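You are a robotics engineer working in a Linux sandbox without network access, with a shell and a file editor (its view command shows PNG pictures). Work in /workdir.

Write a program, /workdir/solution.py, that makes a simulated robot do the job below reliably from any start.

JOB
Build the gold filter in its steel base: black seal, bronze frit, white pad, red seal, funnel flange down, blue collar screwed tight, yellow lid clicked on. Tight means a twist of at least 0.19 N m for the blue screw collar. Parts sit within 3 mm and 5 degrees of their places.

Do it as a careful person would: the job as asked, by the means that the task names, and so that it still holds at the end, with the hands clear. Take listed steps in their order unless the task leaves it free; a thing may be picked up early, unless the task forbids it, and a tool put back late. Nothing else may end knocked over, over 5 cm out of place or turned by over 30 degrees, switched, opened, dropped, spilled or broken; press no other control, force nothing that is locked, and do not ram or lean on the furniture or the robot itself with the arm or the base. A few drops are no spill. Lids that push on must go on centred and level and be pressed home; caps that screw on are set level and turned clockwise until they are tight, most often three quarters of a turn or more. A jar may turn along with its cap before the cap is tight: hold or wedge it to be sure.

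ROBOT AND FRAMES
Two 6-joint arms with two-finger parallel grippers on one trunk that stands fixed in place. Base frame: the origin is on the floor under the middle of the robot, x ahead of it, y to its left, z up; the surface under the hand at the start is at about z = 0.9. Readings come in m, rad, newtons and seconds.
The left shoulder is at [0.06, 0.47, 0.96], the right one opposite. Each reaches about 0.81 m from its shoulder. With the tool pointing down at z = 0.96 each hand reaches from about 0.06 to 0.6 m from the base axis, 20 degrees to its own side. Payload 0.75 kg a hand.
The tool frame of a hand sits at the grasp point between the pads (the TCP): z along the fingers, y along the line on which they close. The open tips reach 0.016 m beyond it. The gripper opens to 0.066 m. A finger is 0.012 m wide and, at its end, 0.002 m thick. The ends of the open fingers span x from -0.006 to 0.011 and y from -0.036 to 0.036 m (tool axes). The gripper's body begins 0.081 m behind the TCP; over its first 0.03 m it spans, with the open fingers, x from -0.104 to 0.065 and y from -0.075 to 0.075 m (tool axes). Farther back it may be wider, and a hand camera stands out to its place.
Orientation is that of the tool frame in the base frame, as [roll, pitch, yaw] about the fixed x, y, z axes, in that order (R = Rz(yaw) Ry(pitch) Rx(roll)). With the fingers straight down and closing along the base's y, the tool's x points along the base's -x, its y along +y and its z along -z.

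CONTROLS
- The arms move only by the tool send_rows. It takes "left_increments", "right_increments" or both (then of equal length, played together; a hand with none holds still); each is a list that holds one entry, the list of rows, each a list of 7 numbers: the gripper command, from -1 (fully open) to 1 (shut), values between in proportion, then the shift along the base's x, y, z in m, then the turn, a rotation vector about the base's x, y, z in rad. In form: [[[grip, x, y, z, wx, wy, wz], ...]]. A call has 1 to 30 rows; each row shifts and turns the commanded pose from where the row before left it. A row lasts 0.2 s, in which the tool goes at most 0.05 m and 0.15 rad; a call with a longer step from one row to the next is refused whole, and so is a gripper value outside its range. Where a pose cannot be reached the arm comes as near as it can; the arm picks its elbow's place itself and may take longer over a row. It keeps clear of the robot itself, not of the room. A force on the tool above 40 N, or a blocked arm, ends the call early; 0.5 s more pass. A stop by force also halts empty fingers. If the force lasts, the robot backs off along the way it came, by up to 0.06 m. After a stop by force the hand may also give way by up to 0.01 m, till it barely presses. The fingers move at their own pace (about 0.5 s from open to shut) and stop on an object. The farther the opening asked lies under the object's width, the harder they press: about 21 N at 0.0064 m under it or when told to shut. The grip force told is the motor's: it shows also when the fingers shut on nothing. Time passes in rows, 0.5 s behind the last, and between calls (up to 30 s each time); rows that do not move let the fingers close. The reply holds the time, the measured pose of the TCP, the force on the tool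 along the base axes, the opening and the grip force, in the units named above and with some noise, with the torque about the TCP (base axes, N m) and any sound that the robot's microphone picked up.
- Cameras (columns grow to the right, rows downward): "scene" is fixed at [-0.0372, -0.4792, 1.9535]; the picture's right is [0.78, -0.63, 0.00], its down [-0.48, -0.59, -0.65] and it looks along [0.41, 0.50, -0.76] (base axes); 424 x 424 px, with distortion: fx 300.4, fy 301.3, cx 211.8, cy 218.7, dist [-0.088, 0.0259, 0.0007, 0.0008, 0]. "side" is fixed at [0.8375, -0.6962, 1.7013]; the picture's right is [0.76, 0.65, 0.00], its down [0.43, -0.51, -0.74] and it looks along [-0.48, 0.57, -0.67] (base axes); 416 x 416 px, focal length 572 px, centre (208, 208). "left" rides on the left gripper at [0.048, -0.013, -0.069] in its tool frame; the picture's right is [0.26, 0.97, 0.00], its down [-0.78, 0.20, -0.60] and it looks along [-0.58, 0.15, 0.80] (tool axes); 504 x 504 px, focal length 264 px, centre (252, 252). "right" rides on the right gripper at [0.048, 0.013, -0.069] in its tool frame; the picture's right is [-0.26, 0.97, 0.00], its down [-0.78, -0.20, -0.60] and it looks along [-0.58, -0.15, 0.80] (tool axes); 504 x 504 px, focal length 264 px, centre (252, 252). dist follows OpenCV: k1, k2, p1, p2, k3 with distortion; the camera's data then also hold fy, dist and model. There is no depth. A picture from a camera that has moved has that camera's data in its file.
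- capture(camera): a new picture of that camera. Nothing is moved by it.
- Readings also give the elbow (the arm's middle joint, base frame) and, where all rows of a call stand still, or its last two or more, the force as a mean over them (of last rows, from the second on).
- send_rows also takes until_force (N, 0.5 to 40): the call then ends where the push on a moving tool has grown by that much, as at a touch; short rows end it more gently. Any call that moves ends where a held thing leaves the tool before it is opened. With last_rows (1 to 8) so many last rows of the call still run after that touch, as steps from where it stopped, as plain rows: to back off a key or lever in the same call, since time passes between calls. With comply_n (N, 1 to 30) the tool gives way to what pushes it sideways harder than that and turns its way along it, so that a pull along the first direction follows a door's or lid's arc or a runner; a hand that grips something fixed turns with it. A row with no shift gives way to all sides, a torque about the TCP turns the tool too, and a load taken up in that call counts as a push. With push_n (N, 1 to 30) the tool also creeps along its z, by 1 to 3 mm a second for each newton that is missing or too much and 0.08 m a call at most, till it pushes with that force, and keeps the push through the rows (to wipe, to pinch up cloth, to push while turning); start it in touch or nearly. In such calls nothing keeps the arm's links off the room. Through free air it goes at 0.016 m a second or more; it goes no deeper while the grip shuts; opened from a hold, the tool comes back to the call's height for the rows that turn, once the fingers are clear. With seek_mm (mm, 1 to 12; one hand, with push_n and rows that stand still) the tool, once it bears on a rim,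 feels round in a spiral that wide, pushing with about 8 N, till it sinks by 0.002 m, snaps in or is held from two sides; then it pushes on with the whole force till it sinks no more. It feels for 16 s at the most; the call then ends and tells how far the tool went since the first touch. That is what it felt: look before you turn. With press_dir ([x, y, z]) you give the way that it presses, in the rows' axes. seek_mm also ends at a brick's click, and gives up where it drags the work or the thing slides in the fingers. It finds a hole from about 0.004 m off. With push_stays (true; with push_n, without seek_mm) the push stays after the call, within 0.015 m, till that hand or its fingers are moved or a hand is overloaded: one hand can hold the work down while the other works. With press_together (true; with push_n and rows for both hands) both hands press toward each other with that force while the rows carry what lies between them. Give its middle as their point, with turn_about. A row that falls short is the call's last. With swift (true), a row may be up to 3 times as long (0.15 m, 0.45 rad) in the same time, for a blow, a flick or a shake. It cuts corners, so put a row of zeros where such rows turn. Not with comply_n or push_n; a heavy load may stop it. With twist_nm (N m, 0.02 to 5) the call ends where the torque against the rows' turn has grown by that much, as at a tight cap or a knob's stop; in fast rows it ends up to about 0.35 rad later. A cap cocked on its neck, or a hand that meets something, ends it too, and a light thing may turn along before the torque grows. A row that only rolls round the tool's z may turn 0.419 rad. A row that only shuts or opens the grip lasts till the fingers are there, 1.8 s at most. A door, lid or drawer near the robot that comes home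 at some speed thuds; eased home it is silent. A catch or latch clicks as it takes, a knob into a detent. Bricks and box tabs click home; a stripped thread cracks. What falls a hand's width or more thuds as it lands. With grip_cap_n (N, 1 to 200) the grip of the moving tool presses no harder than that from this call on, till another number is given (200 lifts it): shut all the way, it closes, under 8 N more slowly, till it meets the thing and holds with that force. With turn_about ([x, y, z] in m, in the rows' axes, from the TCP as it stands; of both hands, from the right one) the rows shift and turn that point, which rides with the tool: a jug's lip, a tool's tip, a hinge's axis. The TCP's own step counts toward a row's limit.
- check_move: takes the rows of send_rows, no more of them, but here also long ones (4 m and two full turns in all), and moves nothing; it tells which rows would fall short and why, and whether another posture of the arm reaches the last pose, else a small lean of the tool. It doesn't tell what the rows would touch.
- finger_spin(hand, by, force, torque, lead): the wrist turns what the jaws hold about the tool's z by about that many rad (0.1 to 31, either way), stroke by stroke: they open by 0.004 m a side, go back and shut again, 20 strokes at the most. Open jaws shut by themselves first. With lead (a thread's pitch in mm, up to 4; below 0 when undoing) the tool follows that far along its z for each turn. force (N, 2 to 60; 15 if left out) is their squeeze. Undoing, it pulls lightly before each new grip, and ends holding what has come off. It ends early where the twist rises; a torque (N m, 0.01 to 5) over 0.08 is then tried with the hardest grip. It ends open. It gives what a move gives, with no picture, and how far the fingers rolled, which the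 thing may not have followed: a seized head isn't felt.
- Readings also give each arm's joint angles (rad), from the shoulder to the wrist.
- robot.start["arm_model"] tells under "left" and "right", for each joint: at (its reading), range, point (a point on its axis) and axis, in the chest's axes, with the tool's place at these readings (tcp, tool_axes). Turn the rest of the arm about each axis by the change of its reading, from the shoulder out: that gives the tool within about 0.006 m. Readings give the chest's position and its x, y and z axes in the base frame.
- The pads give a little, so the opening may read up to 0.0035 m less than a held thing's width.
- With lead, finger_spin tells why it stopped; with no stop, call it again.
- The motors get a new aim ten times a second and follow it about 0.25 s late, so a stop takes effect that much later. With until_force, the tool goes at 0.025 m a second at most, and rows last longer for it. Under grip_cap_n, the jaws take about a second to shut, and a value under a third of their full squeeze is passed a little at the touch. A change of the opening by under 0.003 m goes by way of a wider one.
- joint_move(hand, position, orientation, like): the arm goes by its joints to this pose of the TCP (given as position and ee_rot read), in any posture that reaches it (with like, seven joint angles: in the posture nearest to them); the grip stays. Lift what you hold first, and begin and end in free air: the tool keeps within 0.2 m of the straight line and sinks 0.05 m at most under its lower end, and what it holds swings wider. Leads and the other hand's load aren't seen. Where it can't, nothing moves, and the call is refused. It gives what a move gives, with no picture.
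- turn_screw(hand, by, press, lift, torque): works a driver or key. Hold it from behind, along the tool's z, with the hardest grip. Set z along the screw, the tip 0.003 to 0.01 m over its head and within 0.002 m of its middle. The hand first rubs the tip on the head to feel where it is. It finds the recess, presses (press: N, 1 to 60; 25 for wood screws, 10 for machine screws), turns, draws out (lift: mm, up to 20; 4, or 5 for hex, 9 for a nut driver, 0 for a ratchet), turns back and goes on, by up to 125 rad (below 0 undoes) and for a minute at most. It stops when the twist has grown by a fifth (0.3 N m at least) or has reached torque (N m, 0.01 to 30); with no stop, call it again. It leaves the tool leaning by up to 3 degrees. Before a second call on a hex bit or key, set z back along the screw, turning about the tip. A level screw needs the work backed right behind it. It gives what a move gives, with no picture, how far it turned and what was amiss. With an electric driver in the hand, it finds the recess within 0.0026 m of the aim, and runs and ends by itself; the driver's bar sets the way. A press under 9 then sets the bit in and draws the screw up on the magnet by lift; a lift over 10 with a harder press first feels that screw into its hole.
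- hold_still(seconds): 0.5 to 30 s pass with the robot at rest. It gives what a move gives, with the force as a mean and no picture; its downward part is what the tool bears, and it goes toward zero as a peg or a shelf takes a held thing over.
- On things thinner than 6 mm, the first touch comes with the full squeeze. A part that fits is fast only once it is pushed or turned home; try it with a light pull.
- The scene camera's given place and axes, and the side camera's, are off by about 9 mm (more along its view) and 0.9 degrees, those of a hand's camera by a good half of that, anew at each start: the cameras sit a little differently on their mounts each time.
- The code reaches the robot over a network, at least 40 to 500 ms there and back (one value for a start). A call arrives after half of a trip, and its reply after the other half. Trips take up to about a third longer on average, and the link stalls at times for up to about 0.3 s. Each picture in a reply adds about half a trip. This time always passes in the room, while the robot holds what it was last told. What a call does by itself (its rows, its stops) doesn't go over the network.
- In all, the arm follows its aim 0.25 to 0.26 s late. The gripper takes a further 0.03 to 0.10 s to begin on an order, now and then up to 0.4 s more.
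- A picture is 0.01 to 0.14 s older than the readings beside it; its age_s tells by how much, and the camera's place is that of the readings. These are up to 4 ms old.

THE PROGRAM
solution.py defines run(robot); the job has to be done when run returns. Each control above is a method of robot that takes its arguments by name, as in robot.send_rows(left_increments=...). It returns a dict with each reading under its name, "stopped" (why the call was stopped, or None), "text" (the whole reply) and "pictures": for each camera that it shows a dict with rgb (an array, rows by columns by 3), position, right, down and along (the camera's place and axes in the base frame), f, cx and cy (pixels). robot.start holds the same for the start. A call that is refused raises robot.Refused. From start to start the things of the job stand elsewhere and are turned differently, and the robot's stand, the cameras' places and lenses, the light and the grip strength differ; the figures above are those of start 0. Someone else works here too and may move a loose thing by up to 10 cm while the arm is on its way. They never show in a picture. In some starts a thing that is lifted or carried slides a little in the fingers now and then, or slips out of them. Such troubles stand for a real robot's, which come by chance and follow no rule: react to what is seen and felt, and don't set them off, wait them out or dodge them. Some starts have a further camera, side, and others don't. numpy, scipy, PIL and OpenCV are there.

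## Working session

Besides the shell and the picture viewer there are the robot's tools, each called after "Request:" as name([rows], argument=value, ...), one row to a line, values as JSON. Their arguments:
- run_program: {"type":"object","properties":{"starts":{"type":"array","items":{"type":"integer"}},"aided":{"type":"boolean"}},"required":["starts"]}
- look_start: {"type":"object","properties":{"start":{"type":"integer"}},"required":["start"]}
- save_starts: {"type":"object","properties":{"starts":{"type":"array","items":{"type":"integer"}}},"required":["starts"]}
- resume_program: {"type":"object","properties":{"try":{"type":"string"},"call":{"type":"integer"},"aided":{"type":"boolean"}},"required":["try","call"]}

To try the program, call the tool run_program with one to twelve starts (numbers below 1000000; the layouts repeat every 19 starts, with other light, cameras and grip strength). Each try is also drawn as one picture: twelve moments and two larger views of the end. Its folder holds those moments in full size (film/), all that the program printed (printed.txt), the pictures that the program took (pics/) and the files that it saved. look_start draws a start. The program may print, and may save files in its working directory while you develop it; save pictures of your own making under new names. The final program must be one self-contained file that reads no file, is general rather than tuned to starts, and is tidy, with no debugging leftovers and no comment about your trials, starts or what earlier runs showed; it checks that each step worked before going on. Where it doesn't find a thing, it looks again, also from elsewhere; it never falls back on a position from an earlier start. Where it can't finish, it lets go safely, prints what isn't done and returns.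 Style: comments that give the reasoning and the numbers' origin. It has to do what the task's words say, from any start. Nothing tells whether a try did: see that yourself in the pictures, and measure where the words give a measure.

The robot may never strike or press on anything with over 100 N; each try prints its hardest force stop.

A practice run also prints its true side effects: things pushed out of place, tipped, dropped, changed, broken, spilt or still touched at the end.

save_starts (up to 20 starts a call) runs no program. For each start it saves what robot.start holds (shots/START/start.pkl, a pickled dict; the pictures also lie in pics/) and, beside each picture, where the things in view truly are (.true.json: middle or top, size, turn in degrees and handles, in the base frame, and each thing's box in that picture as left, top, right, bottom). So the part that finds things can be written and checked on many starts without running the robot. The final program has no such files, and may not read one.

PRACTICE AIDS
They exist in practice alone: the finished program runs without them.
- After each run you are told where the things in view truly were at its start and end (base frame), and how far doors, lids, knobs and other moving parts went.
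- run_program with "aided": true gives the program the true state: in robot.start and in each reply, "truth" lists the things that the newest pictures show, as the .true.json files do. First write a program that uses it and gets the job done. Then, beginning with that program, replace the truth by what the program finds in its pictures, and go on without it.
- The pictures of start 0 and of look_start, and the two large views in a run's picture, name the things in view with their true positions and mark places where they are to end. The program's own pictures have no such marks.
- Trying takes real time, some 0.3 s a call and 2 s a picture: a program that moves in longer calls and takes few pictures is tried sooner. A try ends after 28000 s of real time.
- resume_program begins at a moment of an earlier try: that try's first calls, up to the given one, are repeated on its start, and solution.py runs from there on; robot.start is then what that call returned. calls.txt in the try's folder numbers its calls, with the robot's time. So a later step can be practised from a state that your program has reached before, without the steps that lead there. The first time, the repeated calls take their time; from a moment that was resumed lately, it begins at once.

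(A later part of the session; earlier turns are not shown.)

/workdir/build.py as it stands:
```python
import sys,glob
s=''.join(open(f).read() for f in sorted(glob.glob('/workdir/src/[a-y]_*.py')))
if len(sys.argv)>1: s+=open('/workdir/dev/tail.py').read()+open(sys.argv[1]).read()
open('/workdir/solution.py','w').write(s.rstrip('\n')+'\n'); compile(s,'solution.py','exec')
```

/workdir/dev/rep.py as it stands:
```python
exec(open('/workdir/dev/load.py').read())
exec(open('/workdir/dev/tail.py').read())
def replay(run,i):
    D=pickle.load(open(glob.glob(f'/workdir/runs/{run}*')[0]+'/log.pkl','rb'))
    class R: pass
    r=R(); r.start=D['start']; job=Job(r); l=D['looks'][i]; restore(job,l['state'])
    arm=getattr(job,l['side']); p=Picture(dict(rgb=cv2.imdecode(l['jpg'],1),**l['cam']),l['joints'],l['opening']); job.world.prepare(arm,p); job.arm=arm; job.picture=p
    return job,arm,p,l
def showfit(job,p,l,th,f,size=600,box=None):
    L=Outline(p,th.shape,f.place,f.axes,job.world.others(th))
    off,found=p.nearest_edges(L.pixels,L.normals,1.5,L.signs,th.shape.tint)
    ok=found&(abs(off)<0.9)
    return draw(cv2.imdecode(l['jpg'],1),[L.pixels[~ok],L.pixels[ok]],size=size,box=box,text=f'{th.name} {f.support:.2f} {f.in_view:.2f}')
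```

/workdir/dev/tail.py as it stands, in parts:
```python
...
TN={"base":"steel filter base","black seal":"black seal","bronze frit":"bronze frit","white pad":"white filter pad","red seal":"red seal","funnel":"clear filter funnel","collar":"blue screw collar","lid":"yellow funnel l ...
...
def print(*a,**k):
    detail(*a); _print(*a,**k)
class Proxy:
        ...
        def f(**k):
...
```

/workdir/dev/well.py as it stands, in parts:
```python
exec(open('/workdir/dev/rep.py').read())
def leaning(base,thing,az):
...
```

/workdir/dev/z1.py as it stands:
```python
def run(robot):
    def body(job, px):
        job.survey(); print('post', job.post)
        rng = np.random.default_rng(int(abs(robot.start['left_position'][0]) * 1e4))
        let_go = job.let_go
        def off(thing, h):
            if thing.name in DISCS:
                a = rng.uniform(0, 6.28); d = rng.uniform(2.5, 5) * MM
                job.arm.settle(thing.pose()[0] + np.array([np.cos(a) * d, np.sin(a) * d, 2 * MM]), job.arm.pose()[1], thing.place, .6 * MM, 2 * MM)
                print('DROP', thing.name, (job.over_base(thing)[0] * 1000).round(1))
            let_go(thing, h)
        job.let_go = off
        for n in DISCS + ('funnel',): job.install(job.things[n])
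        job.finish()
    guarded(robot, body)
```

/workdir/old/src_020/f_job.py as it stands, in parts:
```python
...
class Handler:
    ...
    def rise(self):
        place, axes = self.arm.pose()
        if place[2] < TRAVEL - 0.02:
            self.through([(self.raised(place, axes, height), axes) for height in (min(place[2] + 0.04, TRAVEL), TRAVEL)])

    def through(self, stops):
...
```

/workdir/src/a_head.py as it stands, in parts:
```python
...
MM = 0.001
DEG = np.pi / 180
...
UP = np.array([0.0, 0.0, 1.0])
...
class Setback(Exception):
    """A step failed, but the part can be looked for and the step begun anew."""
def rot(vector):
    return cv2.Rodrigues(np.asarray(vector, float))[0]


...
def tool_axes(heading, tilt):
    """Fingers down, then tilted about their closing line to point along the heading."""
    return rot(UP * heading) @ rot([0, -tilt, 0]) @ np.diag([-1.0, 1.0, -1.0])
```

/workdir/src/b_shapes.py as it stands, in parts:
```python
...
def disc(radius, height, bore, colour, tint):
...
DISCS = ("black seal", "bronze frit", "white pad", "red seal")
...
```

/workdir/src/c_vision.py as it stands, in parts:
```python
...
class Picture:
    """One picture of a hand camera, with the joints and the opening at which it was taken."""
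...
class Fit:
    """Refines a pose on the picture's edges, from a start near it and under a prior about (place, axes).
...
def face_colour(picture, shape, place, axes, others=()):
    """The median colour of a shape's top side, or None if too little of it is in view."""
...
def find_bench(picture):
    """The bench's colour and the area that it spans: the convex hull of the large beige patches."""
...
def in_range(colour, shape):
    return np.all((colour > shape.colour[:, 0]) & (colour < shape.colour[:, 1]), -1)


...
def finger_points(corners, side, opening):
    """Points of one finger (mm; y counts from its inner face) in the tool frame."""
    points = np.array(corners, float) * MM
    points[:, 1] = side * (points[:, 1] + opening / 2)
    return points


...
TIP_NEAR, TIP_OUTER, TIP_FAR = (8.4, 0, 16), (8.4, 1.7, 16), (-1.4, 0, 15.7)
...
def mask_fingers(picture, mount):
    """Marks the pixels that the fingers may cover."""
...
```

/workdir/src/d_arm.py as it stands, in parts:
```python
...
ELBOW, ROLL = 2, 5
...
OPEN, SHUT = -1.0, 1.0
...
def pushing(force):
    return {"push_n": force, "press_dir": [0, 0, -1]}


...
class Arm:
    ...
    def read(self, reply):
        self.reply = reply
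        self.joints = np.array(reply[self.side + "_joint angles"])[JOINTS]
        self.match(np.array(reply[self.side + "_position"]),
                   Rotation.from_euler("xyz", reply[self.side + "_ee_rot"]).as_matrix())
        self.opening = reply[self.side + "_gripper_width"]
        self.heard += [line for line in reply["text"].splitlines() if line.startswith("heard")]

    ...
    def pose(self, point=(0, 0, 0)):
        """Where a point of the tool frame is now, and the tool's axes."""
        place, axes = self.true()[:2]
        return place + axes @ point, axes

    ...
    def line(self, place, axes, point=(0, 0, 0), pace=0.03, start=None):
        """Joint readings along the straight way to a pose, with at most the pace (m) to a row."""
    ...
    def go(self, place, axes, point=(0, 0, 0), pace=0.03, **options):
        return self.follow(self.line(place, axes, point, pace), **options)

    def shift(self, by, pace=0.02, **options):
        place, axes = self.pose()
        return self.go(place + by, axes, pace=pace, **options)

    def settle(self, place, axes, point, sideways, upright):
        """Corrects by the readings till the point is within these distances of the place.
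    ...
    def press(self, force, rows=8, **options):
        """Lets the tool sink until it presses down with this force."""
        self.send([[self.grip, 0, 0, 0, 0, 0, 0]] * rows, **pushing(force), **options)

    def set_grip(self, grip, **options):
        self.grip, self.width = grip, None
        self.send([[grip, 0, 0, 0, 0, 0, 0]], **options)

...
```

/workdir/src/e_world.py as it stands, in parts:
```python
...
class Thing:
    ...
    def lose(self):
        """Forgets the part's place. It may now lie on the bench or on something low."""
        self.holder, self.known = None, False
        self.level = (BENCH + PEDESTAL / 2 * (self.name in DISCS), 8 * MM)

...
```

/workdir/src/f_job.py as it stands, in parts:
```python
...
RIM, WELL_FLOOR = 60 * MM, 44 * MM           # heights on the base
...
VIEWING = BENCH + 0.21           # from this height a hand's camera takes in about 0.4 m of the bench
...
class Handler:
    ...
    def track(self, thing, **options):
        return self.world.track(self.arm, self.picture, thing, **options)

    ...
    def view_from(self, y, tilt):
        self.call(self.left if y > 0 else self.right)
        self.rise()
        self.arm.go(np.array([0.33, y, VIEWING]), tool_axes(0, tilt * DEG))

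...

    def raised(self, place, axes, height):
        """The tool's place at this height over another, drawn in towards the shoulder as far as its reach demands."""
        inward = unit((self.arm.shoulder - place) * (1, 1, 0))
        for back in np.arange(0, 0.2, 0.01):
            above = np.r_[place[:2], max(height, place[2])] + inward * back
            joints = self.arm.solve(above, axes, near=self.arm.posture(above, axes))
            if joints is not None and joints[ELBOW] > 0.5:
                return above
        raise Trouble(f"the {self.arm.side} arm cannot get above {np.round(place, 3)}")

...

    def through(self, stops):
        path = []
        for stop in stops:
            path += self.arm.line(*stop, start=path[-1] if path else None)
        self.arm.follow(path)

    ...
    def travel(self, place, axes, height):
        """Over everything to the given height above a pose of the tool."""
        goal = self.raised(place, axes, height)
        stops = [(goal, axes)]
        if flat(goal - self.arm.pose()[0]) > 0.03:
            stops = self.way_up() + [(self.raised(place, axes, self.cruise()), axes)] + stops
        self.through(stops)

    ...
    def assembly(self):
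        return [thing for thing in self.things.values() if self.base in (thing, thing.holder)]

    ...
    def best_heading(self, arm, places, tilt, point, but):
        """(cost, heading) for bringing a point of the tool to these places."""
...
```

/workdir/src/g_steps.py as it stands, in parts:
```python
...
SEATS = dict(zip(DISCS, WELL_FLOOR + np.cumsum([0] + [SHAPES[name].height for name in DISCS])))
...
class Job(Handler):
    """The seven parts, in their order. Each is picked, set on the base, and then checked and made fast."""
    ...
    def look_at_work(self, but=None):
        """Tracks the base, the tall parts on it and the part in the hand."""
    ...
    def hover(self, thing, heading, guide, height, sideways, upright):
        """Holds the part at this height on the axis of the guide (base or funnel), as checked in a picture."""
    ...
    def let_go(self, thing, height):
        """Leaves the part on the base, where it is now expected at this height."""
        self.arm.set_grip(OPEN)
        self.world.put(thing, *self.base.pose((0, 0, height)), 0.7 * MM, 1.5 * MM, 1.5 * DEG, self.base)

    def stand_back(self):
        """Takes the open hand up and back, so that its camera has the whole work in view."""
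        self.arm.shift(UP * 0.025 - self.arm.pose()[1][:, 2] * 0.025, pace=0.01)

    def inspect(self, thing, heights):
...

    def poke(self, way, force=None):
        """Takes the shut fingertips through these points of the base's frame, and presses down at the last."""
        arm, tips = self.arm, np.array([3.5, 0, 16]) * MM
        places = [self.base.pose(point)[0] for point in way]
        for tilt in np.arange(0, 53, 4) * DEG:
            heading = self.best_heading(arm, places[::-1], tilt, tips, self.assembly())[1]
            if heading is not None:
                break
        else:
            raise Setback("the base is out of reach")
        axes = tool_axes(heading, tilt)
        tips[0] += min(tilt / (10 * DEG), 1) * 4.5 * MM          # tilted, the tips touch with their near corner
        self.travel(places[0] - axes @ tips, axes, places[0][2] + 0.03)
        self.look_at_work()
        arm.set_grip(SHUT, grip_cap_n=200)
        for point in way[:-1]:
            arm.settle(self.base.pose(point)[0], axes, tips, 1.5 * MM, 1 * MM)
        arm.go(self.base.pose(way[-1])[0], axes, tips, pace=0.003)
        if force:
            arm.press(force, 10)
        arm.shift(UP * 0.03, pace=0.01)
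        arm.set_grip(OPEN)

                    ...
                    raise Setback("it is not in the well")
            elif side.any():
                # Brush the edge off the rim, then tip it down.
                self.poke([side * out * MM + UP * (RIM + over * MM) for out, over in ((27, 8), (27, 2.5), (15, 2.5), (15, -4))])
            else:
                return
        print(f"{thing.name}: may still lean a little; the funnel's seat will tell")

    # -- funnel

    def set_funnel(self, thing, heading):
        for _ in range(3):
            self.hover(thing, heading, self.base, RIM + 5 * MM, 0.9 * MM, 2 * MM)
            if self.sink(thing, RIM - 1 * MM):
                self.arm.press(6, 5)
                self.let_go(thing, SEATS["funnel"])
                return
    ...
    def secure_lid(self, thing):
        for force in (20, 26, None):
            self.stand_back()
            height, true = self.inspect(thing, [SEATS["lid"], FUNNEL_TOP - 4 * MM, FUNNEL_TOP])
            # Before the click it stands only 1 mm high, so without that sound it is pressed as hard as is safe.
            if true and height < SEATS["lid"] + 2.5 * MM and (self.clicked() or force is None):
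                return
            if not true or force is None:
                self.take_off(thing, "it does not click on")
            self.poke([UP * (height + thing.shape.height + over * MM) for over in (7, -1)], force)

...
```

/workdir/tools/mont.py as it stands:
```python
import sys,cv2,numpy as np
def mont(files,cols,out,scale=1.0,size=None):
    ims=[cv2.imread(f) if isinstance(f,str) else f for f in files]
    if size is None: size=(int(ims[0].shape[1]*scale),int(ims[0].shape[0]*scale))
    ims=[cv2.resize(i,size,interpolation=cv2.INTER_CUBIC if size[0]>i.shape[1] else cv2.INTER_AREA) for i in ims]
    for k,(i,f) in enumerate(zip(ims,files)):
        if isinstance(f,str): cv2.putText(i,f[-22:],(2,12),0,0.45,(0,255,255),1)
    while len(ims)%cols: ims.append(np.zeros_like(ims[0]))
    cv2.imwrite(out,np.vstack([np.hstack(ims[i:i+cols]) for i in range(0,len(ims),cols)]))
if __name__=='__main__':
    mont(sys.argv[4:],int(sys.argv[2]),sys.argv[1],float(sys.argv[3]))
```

Request:
run_program(starts=[10,13,17,4], aided=true)

```text
start 10: the program ran to its end; ended at 295 s after 191 calls; force stops 0; side effects: none; picture: runs/027_start10/film.png
truly, at the start (base frame, m): steel filter base middle [0.341, -0.081, 0.93], turned -80.0 degrees; black seal middle [0.365, 0.062, 0.916], turned -97.0 degrees; bronze frit middle [0.436, 0.053, 0.917], turned -97.0 degrees; white filter pad middle [0.374, 0.134, 0.916], turned -97.0 degrees; red seal middle [0.446, 0.124, 0.916], turned -97.0 degrees; clear filter funnel middle [0.281, -0.21, 0.93], turned -19.0 degrees; blue screw collar middle [0.312, -0.305, 0.91], turned 135.0 degrees; yellow funnel lid middle [0.41, -0.193, 0.906], turned -63.0 degrees; disc rest middle [0.405, 0.093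, 0.907], turned -97.0 degrees; hood light switch middle [0.459, 0.25, 1.3], turned to 14.0 degrees (shut -14.0, open 14.0); waste bottle cap middle [0.665, 0.015, 1.064], turned -90.0 degrees; memory module middle [0.612, -0.345, 0.905], turned -85.0 degrees; waste bottle middle [0.665, 0.015, 0.986], turned -90.0 degrees; wash bottle middle [0.676, 0.125, 1.005], turned -30.0 degrees; intake tray middle [0.645, -0.35, 0.916], turned -86.0 degrees; memory module middle [0.646, -0.352, 0.905], turned -87.0 degrees
truly, at the end (base frame, m): steel filter base middle [0.341, -0.081, 0.93], turned -80.0 degrees; bronze frit middle [0.33, -0.084, 0.949], turned -111.0 degrees; white filter pad middle [0.329, -0.082, 0.952], turned -118.0 degrees; red seal middle [0.333, -0.086, 0.959], turned -169.0 degrees; clear filter funnel middle [0.281, -0.21, 0.93], turned -19.0 degrees; blue screw collar middle [0.312, -0.305, 0.91], turned 135.0 degrees; yellow funnel lid middle [0.41, -0.193, 0.906], turned -63.0 degrees; disc rest middle [0.405, 0.093, 0.907], turned -97.0 degrees; hood light switch middle [0.459, 0.25, 1.3], turned to 14.0 degrees (shut -14.0, open 14.0); waste bottle cap middle [0.665, 0.015, 1.064], turned -90.0 degrees; waste bottle middle [0.665, 0.015, 0.986], turned -90.0 degrees; short stir bar middle [0.674, -0.135, 0.908], turned -82.0 degrees; glass dish middle [0.685, -0.135, 0.907], turned -90.0 degrees; long stir bar middle [0.696, -0.135, 0.908], turned -102.0 degrees; wash bottle middle [0.676, 0.125, 1.005], turned -30.0 degrees; memory module middle [0.612, -0.345, 0.905], turned -85.0 degrees
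truly, parts that move: hood light switch turns from -14 (shut) to 14 (open) degrees: 14 at the start, 14 to 14 on the way, 14 at the end; left waste cupboard door turns from 0 (shut) to 108 (open) degrees: 0 at the start, 0 to 0 on the way, 0 at the end
post [0.475 0.201]
DROP black seal [-1.7  2.  70.7]
DROP bronze frit [-4.1  3.6 64.6]
DROP white pad [ 1.7  4.4 68.6]
DROP red seal [ 4.2 -3.8 67.7]
WELL red seal L44 None ('TRUE', array([ 3., -3., 57.]), 15)
WELL red seal L45 None ('TRUE', array([ 3., -3., 57.]), 15)
red seal: it is not in the well; trying again
red seal: the right arm does not reach [ 0.33  -0.069  1.11 ]; trying again
red seal: the right arm does not reach [ 0.33  -0.069  1.11 ]; trying again
red seal: the right arm does not reach [ 0.33  -0.066  1.11 ]; trying again
red seal: the right arm does not reach [ 0.33  -0.065  1.11 ]; trying again
red seal: the right arm does not reach [ 0.33  -0.064  1.11 ]; trying again
red seal: the right arm does not reach [ 0.33  -0.062  1.11 ]; trying again
red seal: the right arm does not reach [ 0.33  -0.062  1.11 ]; trying again
Traceback (most recent call last):
  File "solution.py", line 1715, in guarded
    try: body(job, px)
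         ~~~~^^^^^^^^^
  File "solution.py", line 1734, in body
    for n in DISCS + ('funnel',): job.install(job.things[n])
                                  ~~~~~~~~~~~^^^^^^^^^^^^^^^
  File "solution.py", line 1693, in g
    r = fn(*a, **k)
  File "solution.py", line 1582, in install
    raise Trouble(f"the {thing.name} could not be put in place")
<run_path>.Trouble: the red seal could not be put in place

cpu 11

start 13: the program ran to its end; ended at 102 s after 66 calls; force stops 0; side effects: gf base is still touched; picture: runs/027_start13/film.png
truly, at the start (base frame, m): steel filter base middle [0.451, -0.103, 0.93], turned 156.0 degrees; black seal middle [0.281, 0.071, 0.916], turned -105.0 degrees; bronze frit middle [0.35, 0.052, 0.917], turned -105.0 degrees; white filter pad middle [0.3, 0.141, 0.916], turned -105.0 degrees; red seal middle [0.369, 0.122, 0.916], turned -105.0 degrees; clear filter funnel middle [0.298, -0.07, 0.93], turned 96.0 degrees; blue screw collar middle [0.407, -0.326, 0.91], turned 178.0 degrees; yellow funnel lid middle [0.472, 0.029, 0.906], turned -74.0 degrees; disc rest middle [0.325, 0.097, 0.907], turned -105.0 degrees; waste bottle cap middle [0.665, 0.015, 1.064], turned -90.0 degrees; waste bottle middle [0.665, 0.015, 0.986], turned -90.0 degrees; wash bottle middle [0.676, 0.124, 1.005], turned -30.0 degrees
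truly, at the end (base frame, m): steel filter base middle [0.452, -0.105, 0.93], turned 156.0 degrees; black seal middle [0.457, -0.096, 0.945], turned -130.0 degrees; bronze frit middle [0.35, 0.052, 0.917], turned -105.0 degrees; white filter pad middle [0.3, 0.141, 0.916], turned -105.0 degrees; red seal middle [0.369, 0.122, 0.916], turned -105.0 degrees; clear filter funnel middle [0.298, -0.07, 0.93], turned 96.0 degrees; blue screw collar middle [0.407, -0.326, 0.91], turned 178.0 degrees; yellow funnel lid middle [0.472, 0.029, 0.906], turned -74.0 degrees; short stir bar middle [0.674, -0.135, 0.908], turned -82.0 degrees; waste bottle middle [0.665, 0.015, 0.986], turned -90.0 degrees; glass dish middle [0.685, -0.135, 0.907], turned -90.0 degrees; disc rest middle [0.325, 0.097, 0.907], turned -105.0 degrees; long stir bar middle [0.696, -0.135, 0.908], turned -102.0 degrees; waste bottle cap middle [0.665, 0.015, 1.064], turned -90.0 degrees; memory module middle [0.612, -0.345, 0.905], turned -85.0 degrees; laptop memory module middle [0.678, -0.305, 0.905], turned -86.0 degrees
truly, parts that move: left waste cupboard door turns from 0 (shut) to 108 (open) degrees: 0 at the start, 0 to 0 on the way, 0 at the end
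post [0.487 0.186]
DROP black seal [-0.1 -3.4 65.8]
WELL black seal L13 [ 0.5   -0.866  0.   ] ('TRUE', array([ 2., -2., 53.]), 31)
black seal: the right arm does not reach [ 0.482 -0.11   1.003]; trying again
black seal: the right arm does not reach [ 0.474 -0.101  1.024]; trying again
black seal: the right arm does not reach [ 0.474 -0.101  1.024]; trying again
black seal: the right arm does not reach [ 0.474 -0.101  1.024]; trying again
black seal: the right arm does not reach [ 0.474 -0.101  1.024]; trying again
black seal: the right arm does not reach [ 0.474 -0.101  1.024]; trying again
black seal: the right arm does not reach [ 0.474 -0.101  1.024]; trying again
black seal: the right arm does not reach [ 0.474 -0.101  1.024]; trying again
Traceback (most recent call last):
  File "solution.py", line 1715, in guarded
    try: body(job, px)
         ~~~~^^^^^^^^^
  File "solution.py", line 1734, in body
    for n in DISCS + ('funnel',): job.install(job.things[n])
                                  ~~~~~~~~~~~^^^^^^^^^^^^^^^
  File "solution.py", line 1693, in g
    r = fn(*a, **k)
  File "solution.py", line 1582, in install
    raise Trouble(f"the {thing.name} could not be put in place")
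<run_path>.Trouble: the black seal could not be put in place

cpu 7

start 17: the program ran to its end; ended at 128 s after 98 calls; force stops 0; side effects: none; picture: runs/027_start17/film.png
truly, at the start (base frame, m): steel filter base middle [0.393, 0.024, 0.93], turned -84.0 degrees; black seal middle [0.433, 0.133, 0.916], turned -77.0 degrees; bronze frit middle [0.503, 0.15, 0.917], turned -77.0 degrees; white filter pad middle [0.416, 0.203, 0.916], turned -77.0 degrees; red seal middle [0.486, 0.22, 0.916], turned -77.0 degrees; clear filter funnel middle [0.354, -0.117, 0.93], turned -66.0 degrees; blue screw collar middle [0.475, -0.285, 0.91], turned -139.0 degrees; yellow funnel lid middle [0.437, -0.162, 0.906], turned -76.0 degrees; disc rest middle [0.459, 0.176, 0.907], turned -77.0 degrees; hood light switch middle [0.509, 0.35, 1.3], turned to 14.0 degrees (shut -14.0, open 14.0)
truly, at the end (base frame, m): steel filter base middle [0.398, 0.017, 0.93], turned -85.0 degrees; black seal middle [0.388, 0.015, 0.945], turned -71.0 degrees; bronze frit middle [0.387, 0.018, 0.957], turned -87.0 degrees; white filter pad middle [0.416, 0.203, 0.916], turned -77.0 degrees; red seal middle [0.486, 0.22, 0.916], turned -77.0 degrees; clear filter funnel middle [0.354, -0.117, 0.93], turned -66.0 degrees; blue screw collar middle [0.475, -0.285, 0.91], turned -139.0 degrees; yellow funnel lid middle [0.437, -0.162, 0.906], turned -76.0 degrees; disc rest middle [0.459, 0.176, 0.907], turned -77.0 degrees; waste bottle middle [0.715, 0.115, 0.986], turned -90.0 degrees; waste bottle cap middle [0.715, 0.115, 1.064], turned -90.0 degrees; short stir bar middle [0.724, -0.035, 0.908], turned -82.0 degrees; glass dish middle [0.735,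 -0.035, 0.907], turned -90.0 degrees; long stir bar middle [0.746, -0.035, 0.908], turned -102.0 degrees; memory module middle [0.662, -0.245, 0.905], turned -85.0 degrees; wash bottle middle [0.726, 0.225, 1.005], turned -30.0 degrees
truly, parts that move: hood light switch turns from -14 (shut) to 14 (open) degrees: 14 at the start, 14 to 14 on the way, 14 at the end; left waste cupboard door turns from 0 (shut) to 108 (open) degrees: 0 at the start, 0 to 0 on the way, 0 at the end
post [0.529 0.309]
DROP black seal [ 0.9 -3.3 66.5]
DROP bronze frit [ 0.9  3.3 64.2]
WELL bronze frit L26 [-0.5    0.866  0.   ] ('TRUE', array([-0.,  1., 55.]), 34)
bronze frit: the left arm does not reach [0.38  0.03  1.047]; trying again
bronze frit: the left arm does not reach [0.38  0.03  1.047]; trying again
bronze frit: the left arm does not reach [0.38  0.03  1.047]; trying again
bronze frit: the left arm does not reach [0.38  0.03  1.047]; trying again
bronze frit: the left arm does not reach [0.38  0.03  1.047]; trying again
bronze frit: the left arm does not reach [0.38  0.03  1.047]; trying again
bronze frit: the left arm does not reach [0.38  0.03  1.047]; trying again
bronze frit: the left arm does not reach [0.38  0.03  1.047]; trying again
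Traceback (most recent call last):
  File "solution.py", line 1715, in guarded
    try: body(job, px)
         ~~~~^^^^^^^^^
  File "solution.py", line 1734, in body
    for n in DISCS + ('funnel',): job.install(job.things[n])
                                  ~~~~~~~~~~~^^^^^^^^^^^^^^^
  File "solution.py", line 1693, in g
    r = fn(*a, **k)
  File "solution.py", line 1582, in install
    raise Trouble(f"the {thing.name} could not be put in place")
<run_path>.Trouble: the bronze frit could not be put in place

cpu 10

start 4: the program ran to its end; ended at 369 s after 208 calls; force stops 0; side effects: none; picture: runs/027_start4/film.png
truly, at the start (base frame, m): steel filter base middle [0.501, -0.079, 0.93], turned -48.0 degrees; black seal middle [0.399, 0.18, 0.916], turned -108.0 degrees; bronze frit middle [0.467, 0.158, 0.917], turned -108.0 degrees; white filter pad middle [0.421, 0.249, 0.916], turned -108.0 degrees; red seal middle [0.489, 0.227, 0.916], turned -108.0 degrees; clear filter funnel middle [0.557, -0.222, 0.93], turned 102.0 degrees; blue screw collar middle [0.429, -0.223, 0.91], turned -125.0 degrees; yellow funnel lid middle [0.397, 0.055, 0.906], turned -82.0 degrees; steel thumb nut middle [0.43, -0.748, 0.982], turned -90.0 degrees; disc rest middle [0.444, 0.204, 0.907], turned -108.0 degrees; clear head cover middle [0.43, -0.8, 0.97], turned -90.0 degrees; worn brown roller middle [0.409, -0.8, 0.947], turned -90.0 degrees; black rotor plate middle [0.43, -0.8, 0.968], turned -90.0 degrees; white roller middle [0.44, -0.782, 0.947], turned -90.0 degrees; spare roller head middle [0.43, -0.8, 0.942], turned -90.0 degrees; hood light switch middle [0.559, 0.35, 1.3], turned to 14.0 degrees (shut -14.0, open 14.0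)
truly, at the end (base frame, m): steel filter base middle [0.501, -0.079, 0.93], turned -48.0 degrees; black seal middle [0.494, -0.086, 0.945], turned -150.0 degrees; bronze frit middle [0.493, -0.085, 0.949], turned -162.0 degrees; white filter pad middle [0.493, -0.085, 0.952], turned -129.0 degrees; red seal middle [0.492, -0.086, 0.955], turned -127.0 degrees; clear filter funnel middle [0.493, -0.087, 0.986], turned 118.0 degrees; blue screw collar middle [0.429, -0.223, 0.91], turned -125.0 degrees; yellow funnel lid middle [0.397, 0.055, 0.906], turned -82.0 degrees; hood light switch middle [0.559, 0.35, 1.3], turned to 14.0 degrees (shut -14.0, open 14.0); disc rest middle [0.444, 0.204, 0.907], turned -108.0 degrees
truly, parts that move: hood light switch turns from -14 (shut) to 14 (open) degrees: 14 at the start, 14 to 14 on the way, 14 at the end; left waste cupboard door turns from 0 (shut) to 108 (open) degrees: 0 at the start, 0 to 0 on the way, 0 at the end
post [0.577 0.3  ]
DROP black seal [ 1.8  1.8 66.7]
DROP bronze frit [-4.5  1.1 66.7]
DROP white pad [-0.5  3.  71.5]
DROP red seal [-4.5 -1.2 69.2]
WELL red seal L43 [-1.  0.  0.] ('TRUE', array([-3., -1., 57.]), 14)
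cpu 11
```

```bash
cd /workdir; for s in 13 17; do f=runs/027_start$s/detail.txt; n=$(grep -n "^WELL" $f | tail -1| cut -d: -f1); sed -n "$((n-2)),+22p" $f | cut -c1-170; echo; done; f=runs/027_start4/detail.txt; n=$(grep -n "^WELL red" $f | head -1| cut -d: -f1); sed -n "$n,+32p" $f | cut -c1-150; python - <<'E'
exec(open('/workdir/dev/load.py').read())
class R: pass
r=R(); r.start=pickle.load(open('shots/0/start.pkl','rb')); job=Job(r); print(job.right.span,job.right.limits,job.right.wrist,job.right.shoulder)
E
```

```text
   [37] send_rows r 6  p [0.4593, -0.1013, 1.0248] F [-3.2, -3.1, -2.4] Mz 0.01 w 0.066
  [38] L13 r base        view 0.91 sup 0.85 surp 0.9 [-0.2  0.4 -0.4] [-0.1  0.2]  TRUE [0.451, -0.103, 0.93] yaw 156.0 tilt 0
WELL black seal L13 [ 0.5   -0.866  0.   ] ('TRUE', array([ 2., -2., 53.]), 31)
   [39] send_rows r 3  p [0.4714, -0.1265, 0.997] F [-6.2, -4.5, -1.1] Mz 0.02 w 0.066
  [40] L14 r base        view 0.81 sup 0.86 surp 1.6 [1.5 1.  1.2] [-0.2 -0.2]  TRUE [0.451, -0.103, 0.93] yaw 156.0 tilt 0
   [41] send_rows r 1 {'grip_cap_n': 200} p [0.4704, -0.1259, 0.9969] F [-4.3, -4.5, -1.8] Mz 0.0 w 0.0
   [42] send_rows r 3  p [0.477, -0.1181, 0.981] F [-5.7, -5.5, -1.7] Mz 0.03 w 0.0
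   [43] send_rows r 5  p [0.4773, -0.1161, 0.9801] F [2.9, 3.3, 2.2] Mz -0.01 w 0.0
   [44] send_rows r 5  p [0.4761, -0.1173, 0.9777] F [-0.2, -0.3, -2.5] Mz 0.01 w 0.0
   [45] send_rows r 5  p [0.477, -0.1176, 0.9801] F [3.3, 2.4, -0.3] Mz -0.01 w 0.0
   [46] send_rows r 5  p [0.4771, -0.1167, 0.9829] F [8.3, 8.0, 2.4] Mz 0.01 w 0.0
   [47] send_rows r 2  p [0.4762, -0.1177, 0.9778] F [7.1, 5.1, 0.8] Mz 0.05 w 0.0
   [48] send_rows r 5  p [0.4765, -0.119, 0.9737] F [7.9, 7.5, 1.8] Mz 0.01 w 0.0
   [49] send_rows r 5  p [0.476, -0.1184, 0.975] F [1.1, 1.5, 0.1] Mz 0.01 w 0.0
   [50] send_rows r 5  p [0.4765, -0.118, 0.9786] F [-5.1, -3.5, -1.7] Mz -0.01 w 0.0
   [51] send_rows r 5  p [0.477, -0.1171, 0.981] F [1.7, 1.6, -0.6] Mz -0.01 w 0.0
   [52] send_rows r 5  p [0.4764, -0.1182, 0.9751] F [0.3, 0.8, -0.4] Mz 0.04 w 0.0
   [53] send_rows r 3  p [0.469, -0.1079, 0.9765] F [-5.8, -5.5, -1.6] Mz 0.03 w 0.0
   [54] send_rows r 5  p [0.4707, -0.1061, 0.9773] F [-4.1, -4.0, -0.9] Mz 0.02 w 0.0
   [55] send_rows r 5  p [0.4704, -0.1084, 0.9753] F [-5.2, -4.3, -2.5] Mz 0.07 w 0.0
   [56] send_rows r 5  p [0.4711, -0.1057, 0.9773] F [-1.8, -1.1, -2.2] Mz 0.02 w 0.0
   [57] send_rows r 5  p [0.4711, -0.1077, 0.9784] F [0.1, 1.1, -1.0] Mz -0.02 w 0.0
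   [58] send_rows r 5  p [0.4706, -0.108, 0.9759] F [-1.7, -1.9, -1.9] Mz -0.01 w 0.0

   [75] send_rows l 6  p [0.3859, 0.0322, 1.0316] F [-5.2, 7.6, -3.5] Mz -0.06 w 0.066
  [76] L26 l base        view 1.00 sup 0.84 surp 1.1 [ 0.1 -0.8  0. ] [-0.   0.1]  TRUE [0.393, 0.024, 0.93] yaw -84.0 tilt 0
WELL bronze frit L26 [-0.5    0.866  0.   ] ('TRUE', array([-0.,  1., 55.]), 34)
   [77] send_rows l 3  p [0.3757, 0.0483, 0.9996] F [1.0, -0.4, 1.4] Mz 0.0 w 0.066
  [78] L27 l base        view 0.98 sup 0.80 surp 1.2 [ 0.1  0.8 -0.5] [0.2 0.1]  TRUE [0.393, 0.024, 0.93] yaw -84.0 tilt 0
   [79] send_rows l 1 {'grip_cap_n': 200} p [0.3743, 0.0501, 0.9956] F [-3.2, 3.8, -0.7] Mz -0.01 w 0.0
   [80] send_rows l 3  p [0.3745, 0.0501, 0.9802] F [6.3, -8.7, 2.6] Mz 0.0 w 0.0
   [81] send_rows l 5  p [0.3746, 0.0474, 0.9822] F [3.2, -3.1, -0.6] Mz -0.02 w 0.0
   [82] send_rows l 5  p [0.3734, 0.0486, 0.9758] F [4.2, -6.6, 0.6] Mz -0.04 w 0.0
   [83] send_rows l 3  p [0.3773, 0.0399, 0.9834] F [-9.3, 12.5, 3.3] Mz 0.02 w 0.0
   [84] send_rows l 5  p [0.3775, 0.0391, 0.9835] F [-12.8, 16.6, 11.3] Mz -0.02 w 0.0
   [85] send_rows l 5  p [0.382, 0.0397, 0.9748] F [-5.7, 8.3, 16.3] Mz -0.04 w 0.0
   [86] send_rows l 5  p [0.3821, 0.0397, 0.9748] F [-5.2, 6.5, 5.5] Mz -0.02 w 0.0
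   [87] send_rows l 5  p [0.3822, 0.0396, 0.9748] F [-1.7, 4.2, 8.5] Mz 0.0 w 0.0
   [88] send_rows l 5  p [0.3821, 0.0397, 0.9747] F [0.7, 2.3, 8.9] Mz -0.04 w 0.0
   [89] send_rows l 6  p [0.382, 0.0399, 0.9747] F [-2.0, 8.0, 7.6] Mz -0.04 w 0.0
   [90] send_rows l 4  p [0.3757, 0.0336, 0.9934] F [-5.0, 8.4, -3.8] Mz 0.02 w 0.0
   [91] send_rows l 1  p [0.3757, 0.0335, 0.994] F [-5.4, 6.9, -2.7] Mz -0.01 w 0.066
bronze frit: the left arm does not reach [0.38  0.03  1.047]; trying again
MARK 'recover bronze frit' call 91 t 121.9 {}
   [92] send_rows l 1  p [0.3758, 0.0334, 0.994] F [-4.6, 6.4, -2.7] Mz -0.02 w 0.066
MARK 'secure bronze frit+' call 92 t 122.8 {}
bronze frit: the left arm does not reach [0.38  0.03  1.047]; trying again

WELL red seal L43 [-1.  0.  0.] ('TRUE', array([-3., -1., 57.]), 14)
   [151] send_rows l 3  p [0.4626, -0.0799, 1.0019] F [-5.5, 7.0, -0.6] Mz 0.01 w 0.066
  [152] L44 l base        view 0.92 sup 0.82 surp 0.5 [0.  0.2 0.4] [0.  0.1]  TRUE [0.501, -0.079, 0.93] yaw -48.0 tilt 0
   [153] send_rows l 1 {'grip_cap_n': 200} p [0.4629, -0.0798, 1.0026] F [-4.9, 7.6, -2.6] Mz -0.01 w 0.0
   [154] send_rows l 4  p [0.4635, -0.0777, 0.9766] F [1.5, -3.0, 1.9] Mz -0.02 w 0.0
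   [155] send_rows l 2  p [0.465, -0.0789, 0.9839] F [-5.5, 6.4, -1.9] Mz -0.01 w 0.0
   [156] send_rows l 5  p [0.4662, -0.0764, 0.972] F [-5.4, 6.4, -1.6] Mz -0.02 w 0.0
   [157] send_rows l 5  p [0.4669, -0.0782, 0.9761] F [2.4, -3.3, 2.0] Mz 0.0 w 0.0
   [158] send_rows l 5  p [0.4671, -0.0784, 0.9776] F [-3.5, 5.2, -0.9] Mz 0.02 w 0.0
   [159] send_rows l 3  p [0.4777, -0.0787, 0.9791] F [-5.8, 6.8, -1.9] Mz -0.02 w 0.0
   [160] send_rows l 5  p [0.4786, -0.0796, 0.9752] F [2.8, -2.8, 1.8] Mz 0.01 w 0.0
   [161] send_rows l 5  p [0.4788, -0.0781, 0.9724] F [4.3, -4.5, -0.5] Mz 0.0 w 0.0
   [162] send_rows l 5  p [0.4783, -0.0805, 0.9799] F [4.6, -4.9, -0.1] Mz -0.03 w 0.0
   [163] send_rows l 5  p [0.4776, -0.0787, 0.9735] F [7.4, -9.9, 1.2] Mz -0.01 w 0.0
   [164] send_rows l 5  p [0.4779, -0.0797, 0.9811] F [0.2, 0.5, -2.2] Mz -0.02 w 0.0
   [165] send_rows l 5  p [0.4778, -0.079, 0.9723] F [7.0, -10.0, 1.2] Mz -0.03 w 0.0
   [166] send_rows l 5  p [0.4781, -0.0786, 1.0071] F [-2.6, 3.8, -0.3] Mz 0.0 w 0.0
   [167] send_rows l 1  p [0.4774, -0.079, 1.0075] F [2.3, -2.3, 1.6] Mz 0.0 w 0.0657
   [168] send_rows l 6  p [0.4703, -0.0686, 1.0486] F [1.6, -2.6, -1.6] Mz 0.01 w 0.0657
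  [169] L45 l base        view 0.72 sup 0.86 surp 0.6 [ 0.3 -0.  -0.7] [-0.1 -0. ]  TRUE [0.501, -0.079, 0.93] yaw -48.0 tilt 0
WELL red seal L45 [0. 0. 0.] ('TRUE', array([-1.,  0., 53.]), 0)
MARK 'funnel' call 169 t 297.9 {}
PLAN funnel right tilt 20 heading 26
   [170] send_rows l 19  p [0.2344, 0.3819, 1.1665] F [0.7, -1.0, 1.3] Mz 0.01 w 0.0657
   [171] send_rows r 15  p [0.5617, -0.2234, 1.0054] F [-6.7, -3.6, -2.6] Mz 0.0 w 0.066
  [172] L46 r funnel      view 1.00 sup 0.87 surp 1.3 [-3.2 -0.5  3.3] [-0.5 -0.2]  TRUE [0.557, -0.222, 0.93] yaw 102.0 tilt 0
   [173] send_rows r 2  p [0.5602, -0.2238, 0.9757] F [7.0, 4.3, 1.2] Mz -0.02 w 0.066
  [174] L47 r funnel      view 1.00 sup 0.91 surp 0.5 [0.  0.2 0.3] [-0.1 -0.1]  TRUE [0.557, -0.222, 0.93] yaw 102.0 tilt 0
   [175] send_rows r 5  p [0.5578, -0.2223, 0.9755] F [7.7, 5.0, 0.4] Mz 0.01 w 0.066
   [176] send_rows r 5  p [0.5564, -0.2224, 0.9819] F [7.2, 4.0, 1.2] Mz 0.0 w 0.066
   [177] send_rows r 5  p [0.5574, -0.2221, 0.9821] F [2.4, 1.7, -0.8] Mz 0.03 w 0.066
   [178] send_rows r 5  p [0.5551, -0.2225, 0.9562] F [1.4, 0.2, 1.6] Mz 0.0 w 0.066
  [179] L48 r funnel      view 1.00 sup 0.85 surp 0.2 [ 0.  -0.1  0.1] [-0.1  0. ]  TRUE [0.557, -0.222, 0.93] yaw 102.0 tilt 0
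0.6058501592162286 [[-3.0543  3.0543]
 [-1.8151  1.2217]
 [ 0.0349  3.1067]
 [-3.0543  3.0543]
 [-1.8326  2.1991]
 [-3.0543  3.0543]] [-0.0001 -0.     -0.1997] [ 0.06 -0.47  0.96]
```

```bash
cd /workdir; python - <<'E'
p='src/g_steps.py'; s=open(p).read()
a=s.index('    def poke(self, way'); b=s.index('    # -- funnel')
s=s[:a]+'''    def poke(self, point, force, drag=None):
        """Presses the shut fingertips down at a point of the base's frame, and may drag them on from there."""
        arm, tips = self.arm, np.array([3.5, 0, 16]) * MM
        places = [self.base.pose(point + UP * over)[0] for over in (0, 0.03)]
        for tilt in np.arange(0, 53, 4) * DEG:
            heading = self.best_heading(arm, places, tilt, tips, self.assembly())[1]
            if heading is not None:
                break
        else:
            raise Setback("the base is out of reach")
        axes = tool_axes(heading, tilt)
        tips[0] += min(tilt / (10 * DEG), 1) * 4.5 * MM          # tilted, the tips touch with their near corner
        self.travel(places[1] - axes @ tips, axes, 0)
        self.look_at_work()
        arm.set_grip(SHUT, grip_cap_n=200)
        arm.settle(self.base.pose(point + UP * 0.012)[0], axes, tips, 1 * MM, 3 * MM)
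        arm.go(self.base.pose(point + UP * 0.002)[0], axes, tips, pace=0.003)
        arm.press(force, 10)
        place = arm.pose(tips)[0]
        if drag is not None and place[2] > self.base.pose(point)[0][2] - 5 * MM:
            arm.go(place + drag, axes, tips, pace=0.002, **pushing(force))
        arm.shift(UP * 0.03, pace=0.01)
        arm.set_grip(OPEN)

    # -- discs

    def set_disc(self, thing, heading):
        """The fingers do not fit into the well beside a disc, so it is let go just over the rim."""
        corners = np.vstack([finger_points([TIP_NEAR, TIP_FAR], side, self.arm.opening) for side in (1, -1)])
        overhang = max(0, -((corners - thing.place) @ thing.axes[:, 2]).min())
        self.hover(thing, heading, self.base, RIM + overhang + 2.5 * MM, 0.9 * MM, 1.8 * MM)
        self.let_go(thing, SEATS[thing.name])

    def lie_of(self, thing):
        """The direction in which a disc in the well leans on the rim: zero if it lies flat, None if it is not there.

        It cannot jam farther down, for even its diagonal is shorter than the well is wide.
        """
        seat, radius = SEATS[thing.name], thing.shape.radius
        poses = [(np.zeros(3), UP * seat, np.eye(3))]
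        for turn in np.arange(0, 360, 30) * DEG:
            for overhang in np.array([0, 3, 8]) * MM:
                side = rot(UP * turn)[:, 0]
                axes = rot(np.cross(side, UP) * np.arcsin((RIM - seat) / (2 * radius - overhang)))
                poses.append((side, side * 20 * MM + UP * RIM - axes @ side * (radius - overhang), axes))
        walls = [(self.base.shape, *self.base.pose())]
        doubt = np.diag(np.repeat([0.8 * MM, 2 * DEG], [3, 2]) ** 2)
        # Bare steel may mirror something dark, so the black seal has to show its edges as well as its colour.
        best = (0.6 if thing.name == "black seal" else 0, None)
        for side, place, axes in poses:
            place, axes = self.base.pose(place)[0], self.base.axes @ axes
            colour = face_colour(self.picture, thing.shape, place, axes, walls)
            # The well's shade may darken the disc.
            if colour is not None and any(in_range(colour - self.arm.bench + (shade, 0, 0), thing.shape) for shade in (0, 0.5)):
                fit = Fit(self.picture, thing.shape.sunk, place, axes, doubt, np.zeros(5), walls, 1)
                best = max(best, (fit.support - 0.03 * fit.surprise - 0.05 * side.any(), side), key=lambda item: item[0])
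        return best[1]

    def secure_disc(self, thing):
        unseen = 0
        for _ in range(4):
            self.stand_back()
            self.look_at_work()
            side = self.lie_of(thing)
            if side is None:
                unseen += 1
                if unseen == 2:
                    thing.lose()
                    raise Setback("it is not in the well")
            elif side.any():
                self.poke(side * 20 * MM + UP * RIM, 3, drag=side * -10 * MM)
            else:
                return
        print(f"{thing.name}: may still lean a little; the funnel's seat will tell")

'''+s[b:]
s=s.replace("self.poke([UP * (height + thing.shape.height + over * MM) for over in (7, -1)], force)","self.poke(UP * (height + thing.shape.height), force)")
s=s.replace('''        self.arm.shift(UP * 0.025 - self.arm.pose()[1][:, 2] * 0.025, pace=0.01)
''','''        place, axes = self.arm.pose()
        stops = [self.raised(place + step, axes, 0, 0.25) for step in (UP * 0.015, (UP - axes[:, 2]) * 0.025)]
        self.through([(stop, axes) for stop in stops], 0.01)
''')
open(p,'w').write(s)

p='src/f_job.py'; s=open(p).read()
s=s.replace('''    def raised(self, place, axes, height):
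        """The tool's place at this height over another, drawn in towards the shoulder as far as its reach demands."""''','''    def raised(self, place, axes, height, bend=0.5):
        """The tool's place at this height over another, drawn in towards the shoulder till the elbow has this bend."""''')
s=s.replace("joints[ELBOW] > 0.5:","joints[ELBOW] > bend:")
s=s.replace('''    def through(self, stops):
        path = []
        for stop in stops:
            path += self.arm.line(*stop, start=path[-1] if path else None)''','''    def through(self, stops, pace=0.03):
        path = []
        for stop in stops:
            path += self.arm.line(*stop, pace=pace, start=path[-1] if path else None)''')
s=s.replace('''        self.arm.go(np.array([0.33, y, VIEWING]), tool_axes(0, tilt * DEG))''','''        axes = tool_axes(0, tilt * DEG)
        self.arm.go(self.raised(np.array([0.33, y, VIEWING]), axes, 0, 0.25), axes)''')
open(p,'w').write(s)
E
python - <<'E'
exec(open('/workdir/dev/rep.py').read())
for r in sorted(glob.glob('runs/02[67]_start*')):
    D=pickle.load(open(r+'/log.pkl','rb')); L=D['looks']; bench={}
    for l in L[:4]:
        p=Picture(dict(rgb=cv2.imdecode(l['jpg'],1),**l['cam']),l['joints'],l['opening']); mask_fingers(p,l['state']['arms'][l['side']]['mount']); bench[l['side']]=find_bench(p)[0]
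    o=[]
    for i,l in enumerate(L):
        if 'well' not in l: continue
        job,arm,p,l=replay(r[5:],i); arm.bench=bench[l['side']]; job.track(job.base,in_view=.12); n=l['well']; t=time.time()
        s=job.lie_of(job.things[n]); o.append('%s %s/%s'%(n[:3],None if s is None else 'flat' if not s.any() else round(np.degrees(np.arctan2(s[1],s[0]))),l['truth'].get(TN[n],{}).get('tilt')))
        k=DISCS.index(n)
        if k<3 and job.lie_of(job.things[DISCS[k+1]]) is not None: o.append('FALSE NEXT')
    print(r[5:],o,'%.2f'%(time.time()-t))
E
```

```text
026_start0 ['bla flat/0', 'bro flat/0', 'whi flat/0', 'red flat/0'] 0.06
026_start10 ['bla flat/0', 'bro flat/0', 'whi flat/0'] 0.17
026_start2 ['bla flat/0', 'bro flat/0', 'whi flat/0', 'red flat/0'] 0.07
026_start4 ['bla flat/0', 'bro flat/0', 'whi flat/0', 'red flat/0'] 0.06
026_start5 ['bla flat/0', 'bro flat/0', 'whi flat/0', 'red -120/8'] 0.11
026_start7 ['bla flat/0', 'bro flat/0', 'whi flat/0', 'red flat/0'] 0.07
027_start10 ['bla flat/0', 'bro flat/0', 'whi flat/0', 'red -30/15', 'red -30/15'] 0.07
027_start13 ['bla None/31'] 0.14
027_start17 ['bla flat/0', 'bro 60/34'] 0.16
027_start4 ['bla flat/0', 'bro flat/0', 'whi flat/0', 'red 180/14', 'red flat/0'] 0.07
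```

```bash
cd /workdir; python - <<'E'
exec(open('/workdir/dev/rep.py').read())
F0=Fit; rec=[]
class Fit(F0):
    def __init__(s,*a): super().__init__(*a); rec.append((round(s.support-0.03*s.surprise,2),round(s.support,2)))
fc=face_colour; cols=[]
def face_colour(*a):
    c=fc(*a); cols.append(c); return c
for r in sorted(glob.glob('runs/02[67]_start*')):
    D=pickle.load(open(r+'/log.pkl','rb')); L=D['looks']; bench={}
    for l in L[:4]:
        p=Picture(dict(rgb=cv2.imdecode(l['jpg'],1),**l['cam']),l['joints'],l['opening']); mask_fingers(p,l['state']['arms'][l['side']]['mount']); bench[l['side']]=find_bench(p)[0]
    I=[i for i,l in enumerate(L) if l['state']['things']['black seal']['holder'] in('left','right') and 'base' in [f['name'] for f in l['fits']]][:1]+[i for i,l in enumerate(L) if l.get('well')=='black seal'][:1]
    o=[]
    for i in I:
        job,arm,p,l=replay(r[5:],i); arm.bench=bench[l['side']]; job.track(job.base,in_view=.12); rec.clear(); cols.clear()
        s=job.lie_of(job.things['black seal']); o.append((len(rec),max(rec) if rec else None,None if cols[0] is None else round(float((cols[0]-arm.bench)[0]),2)))
    print(r[5:],'empty',o[0],'in',o[1])
E
```

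```text
026_start0 empty (3, (0.44, 0.49), -0.54) in (24, (0.87, 0.92), -1.46)
026_start10 empty (0, None, -0.42) in (15, (0.76, 0.79), -1.45)
026_start2 empty (0, None, -0.22) in (16, (0.82, 0.87), -1.36)
026_start4 empty (25, (0.53, 0.58), -0.94) in (30, (0.91, 0.91), -1.69)
026_start5 empty (2, (0.31, 0.35), -0.47) in (20, (0.9, 0.94), -1.27)
026_start7 empty (2, (0.6, 0.66), -0.78) in (17, (0.92, 0.95), -1.4)
027_start10 empty (0, None, -0.4) in (17, (0.9, 0.94), -1.41)
027_start13 empty (0, None, -0.26) in (23, (0.63, 0.74), -1.16)
027_start17 empty (1, (0.4, 0.45), -0.09) in (17, (0.87, 0.91), -1.25)
027_start4 empty (18, (0.52, 0.57), -0.83) in (22, (0.81, 0.83), -1.67)
```

```bash
cd /workdir; sed -i 's/best = (0.6 if thing.name == "black seal"/best = (0.5 if thing.name == "black seal"/' src/g_steps.py; sed -i 's/rng.uniform(2.5, 5)/rng.uniform(3, 5)/' dev/z1.py; python build.py dev/z1.py
```

```text
(no output)
```

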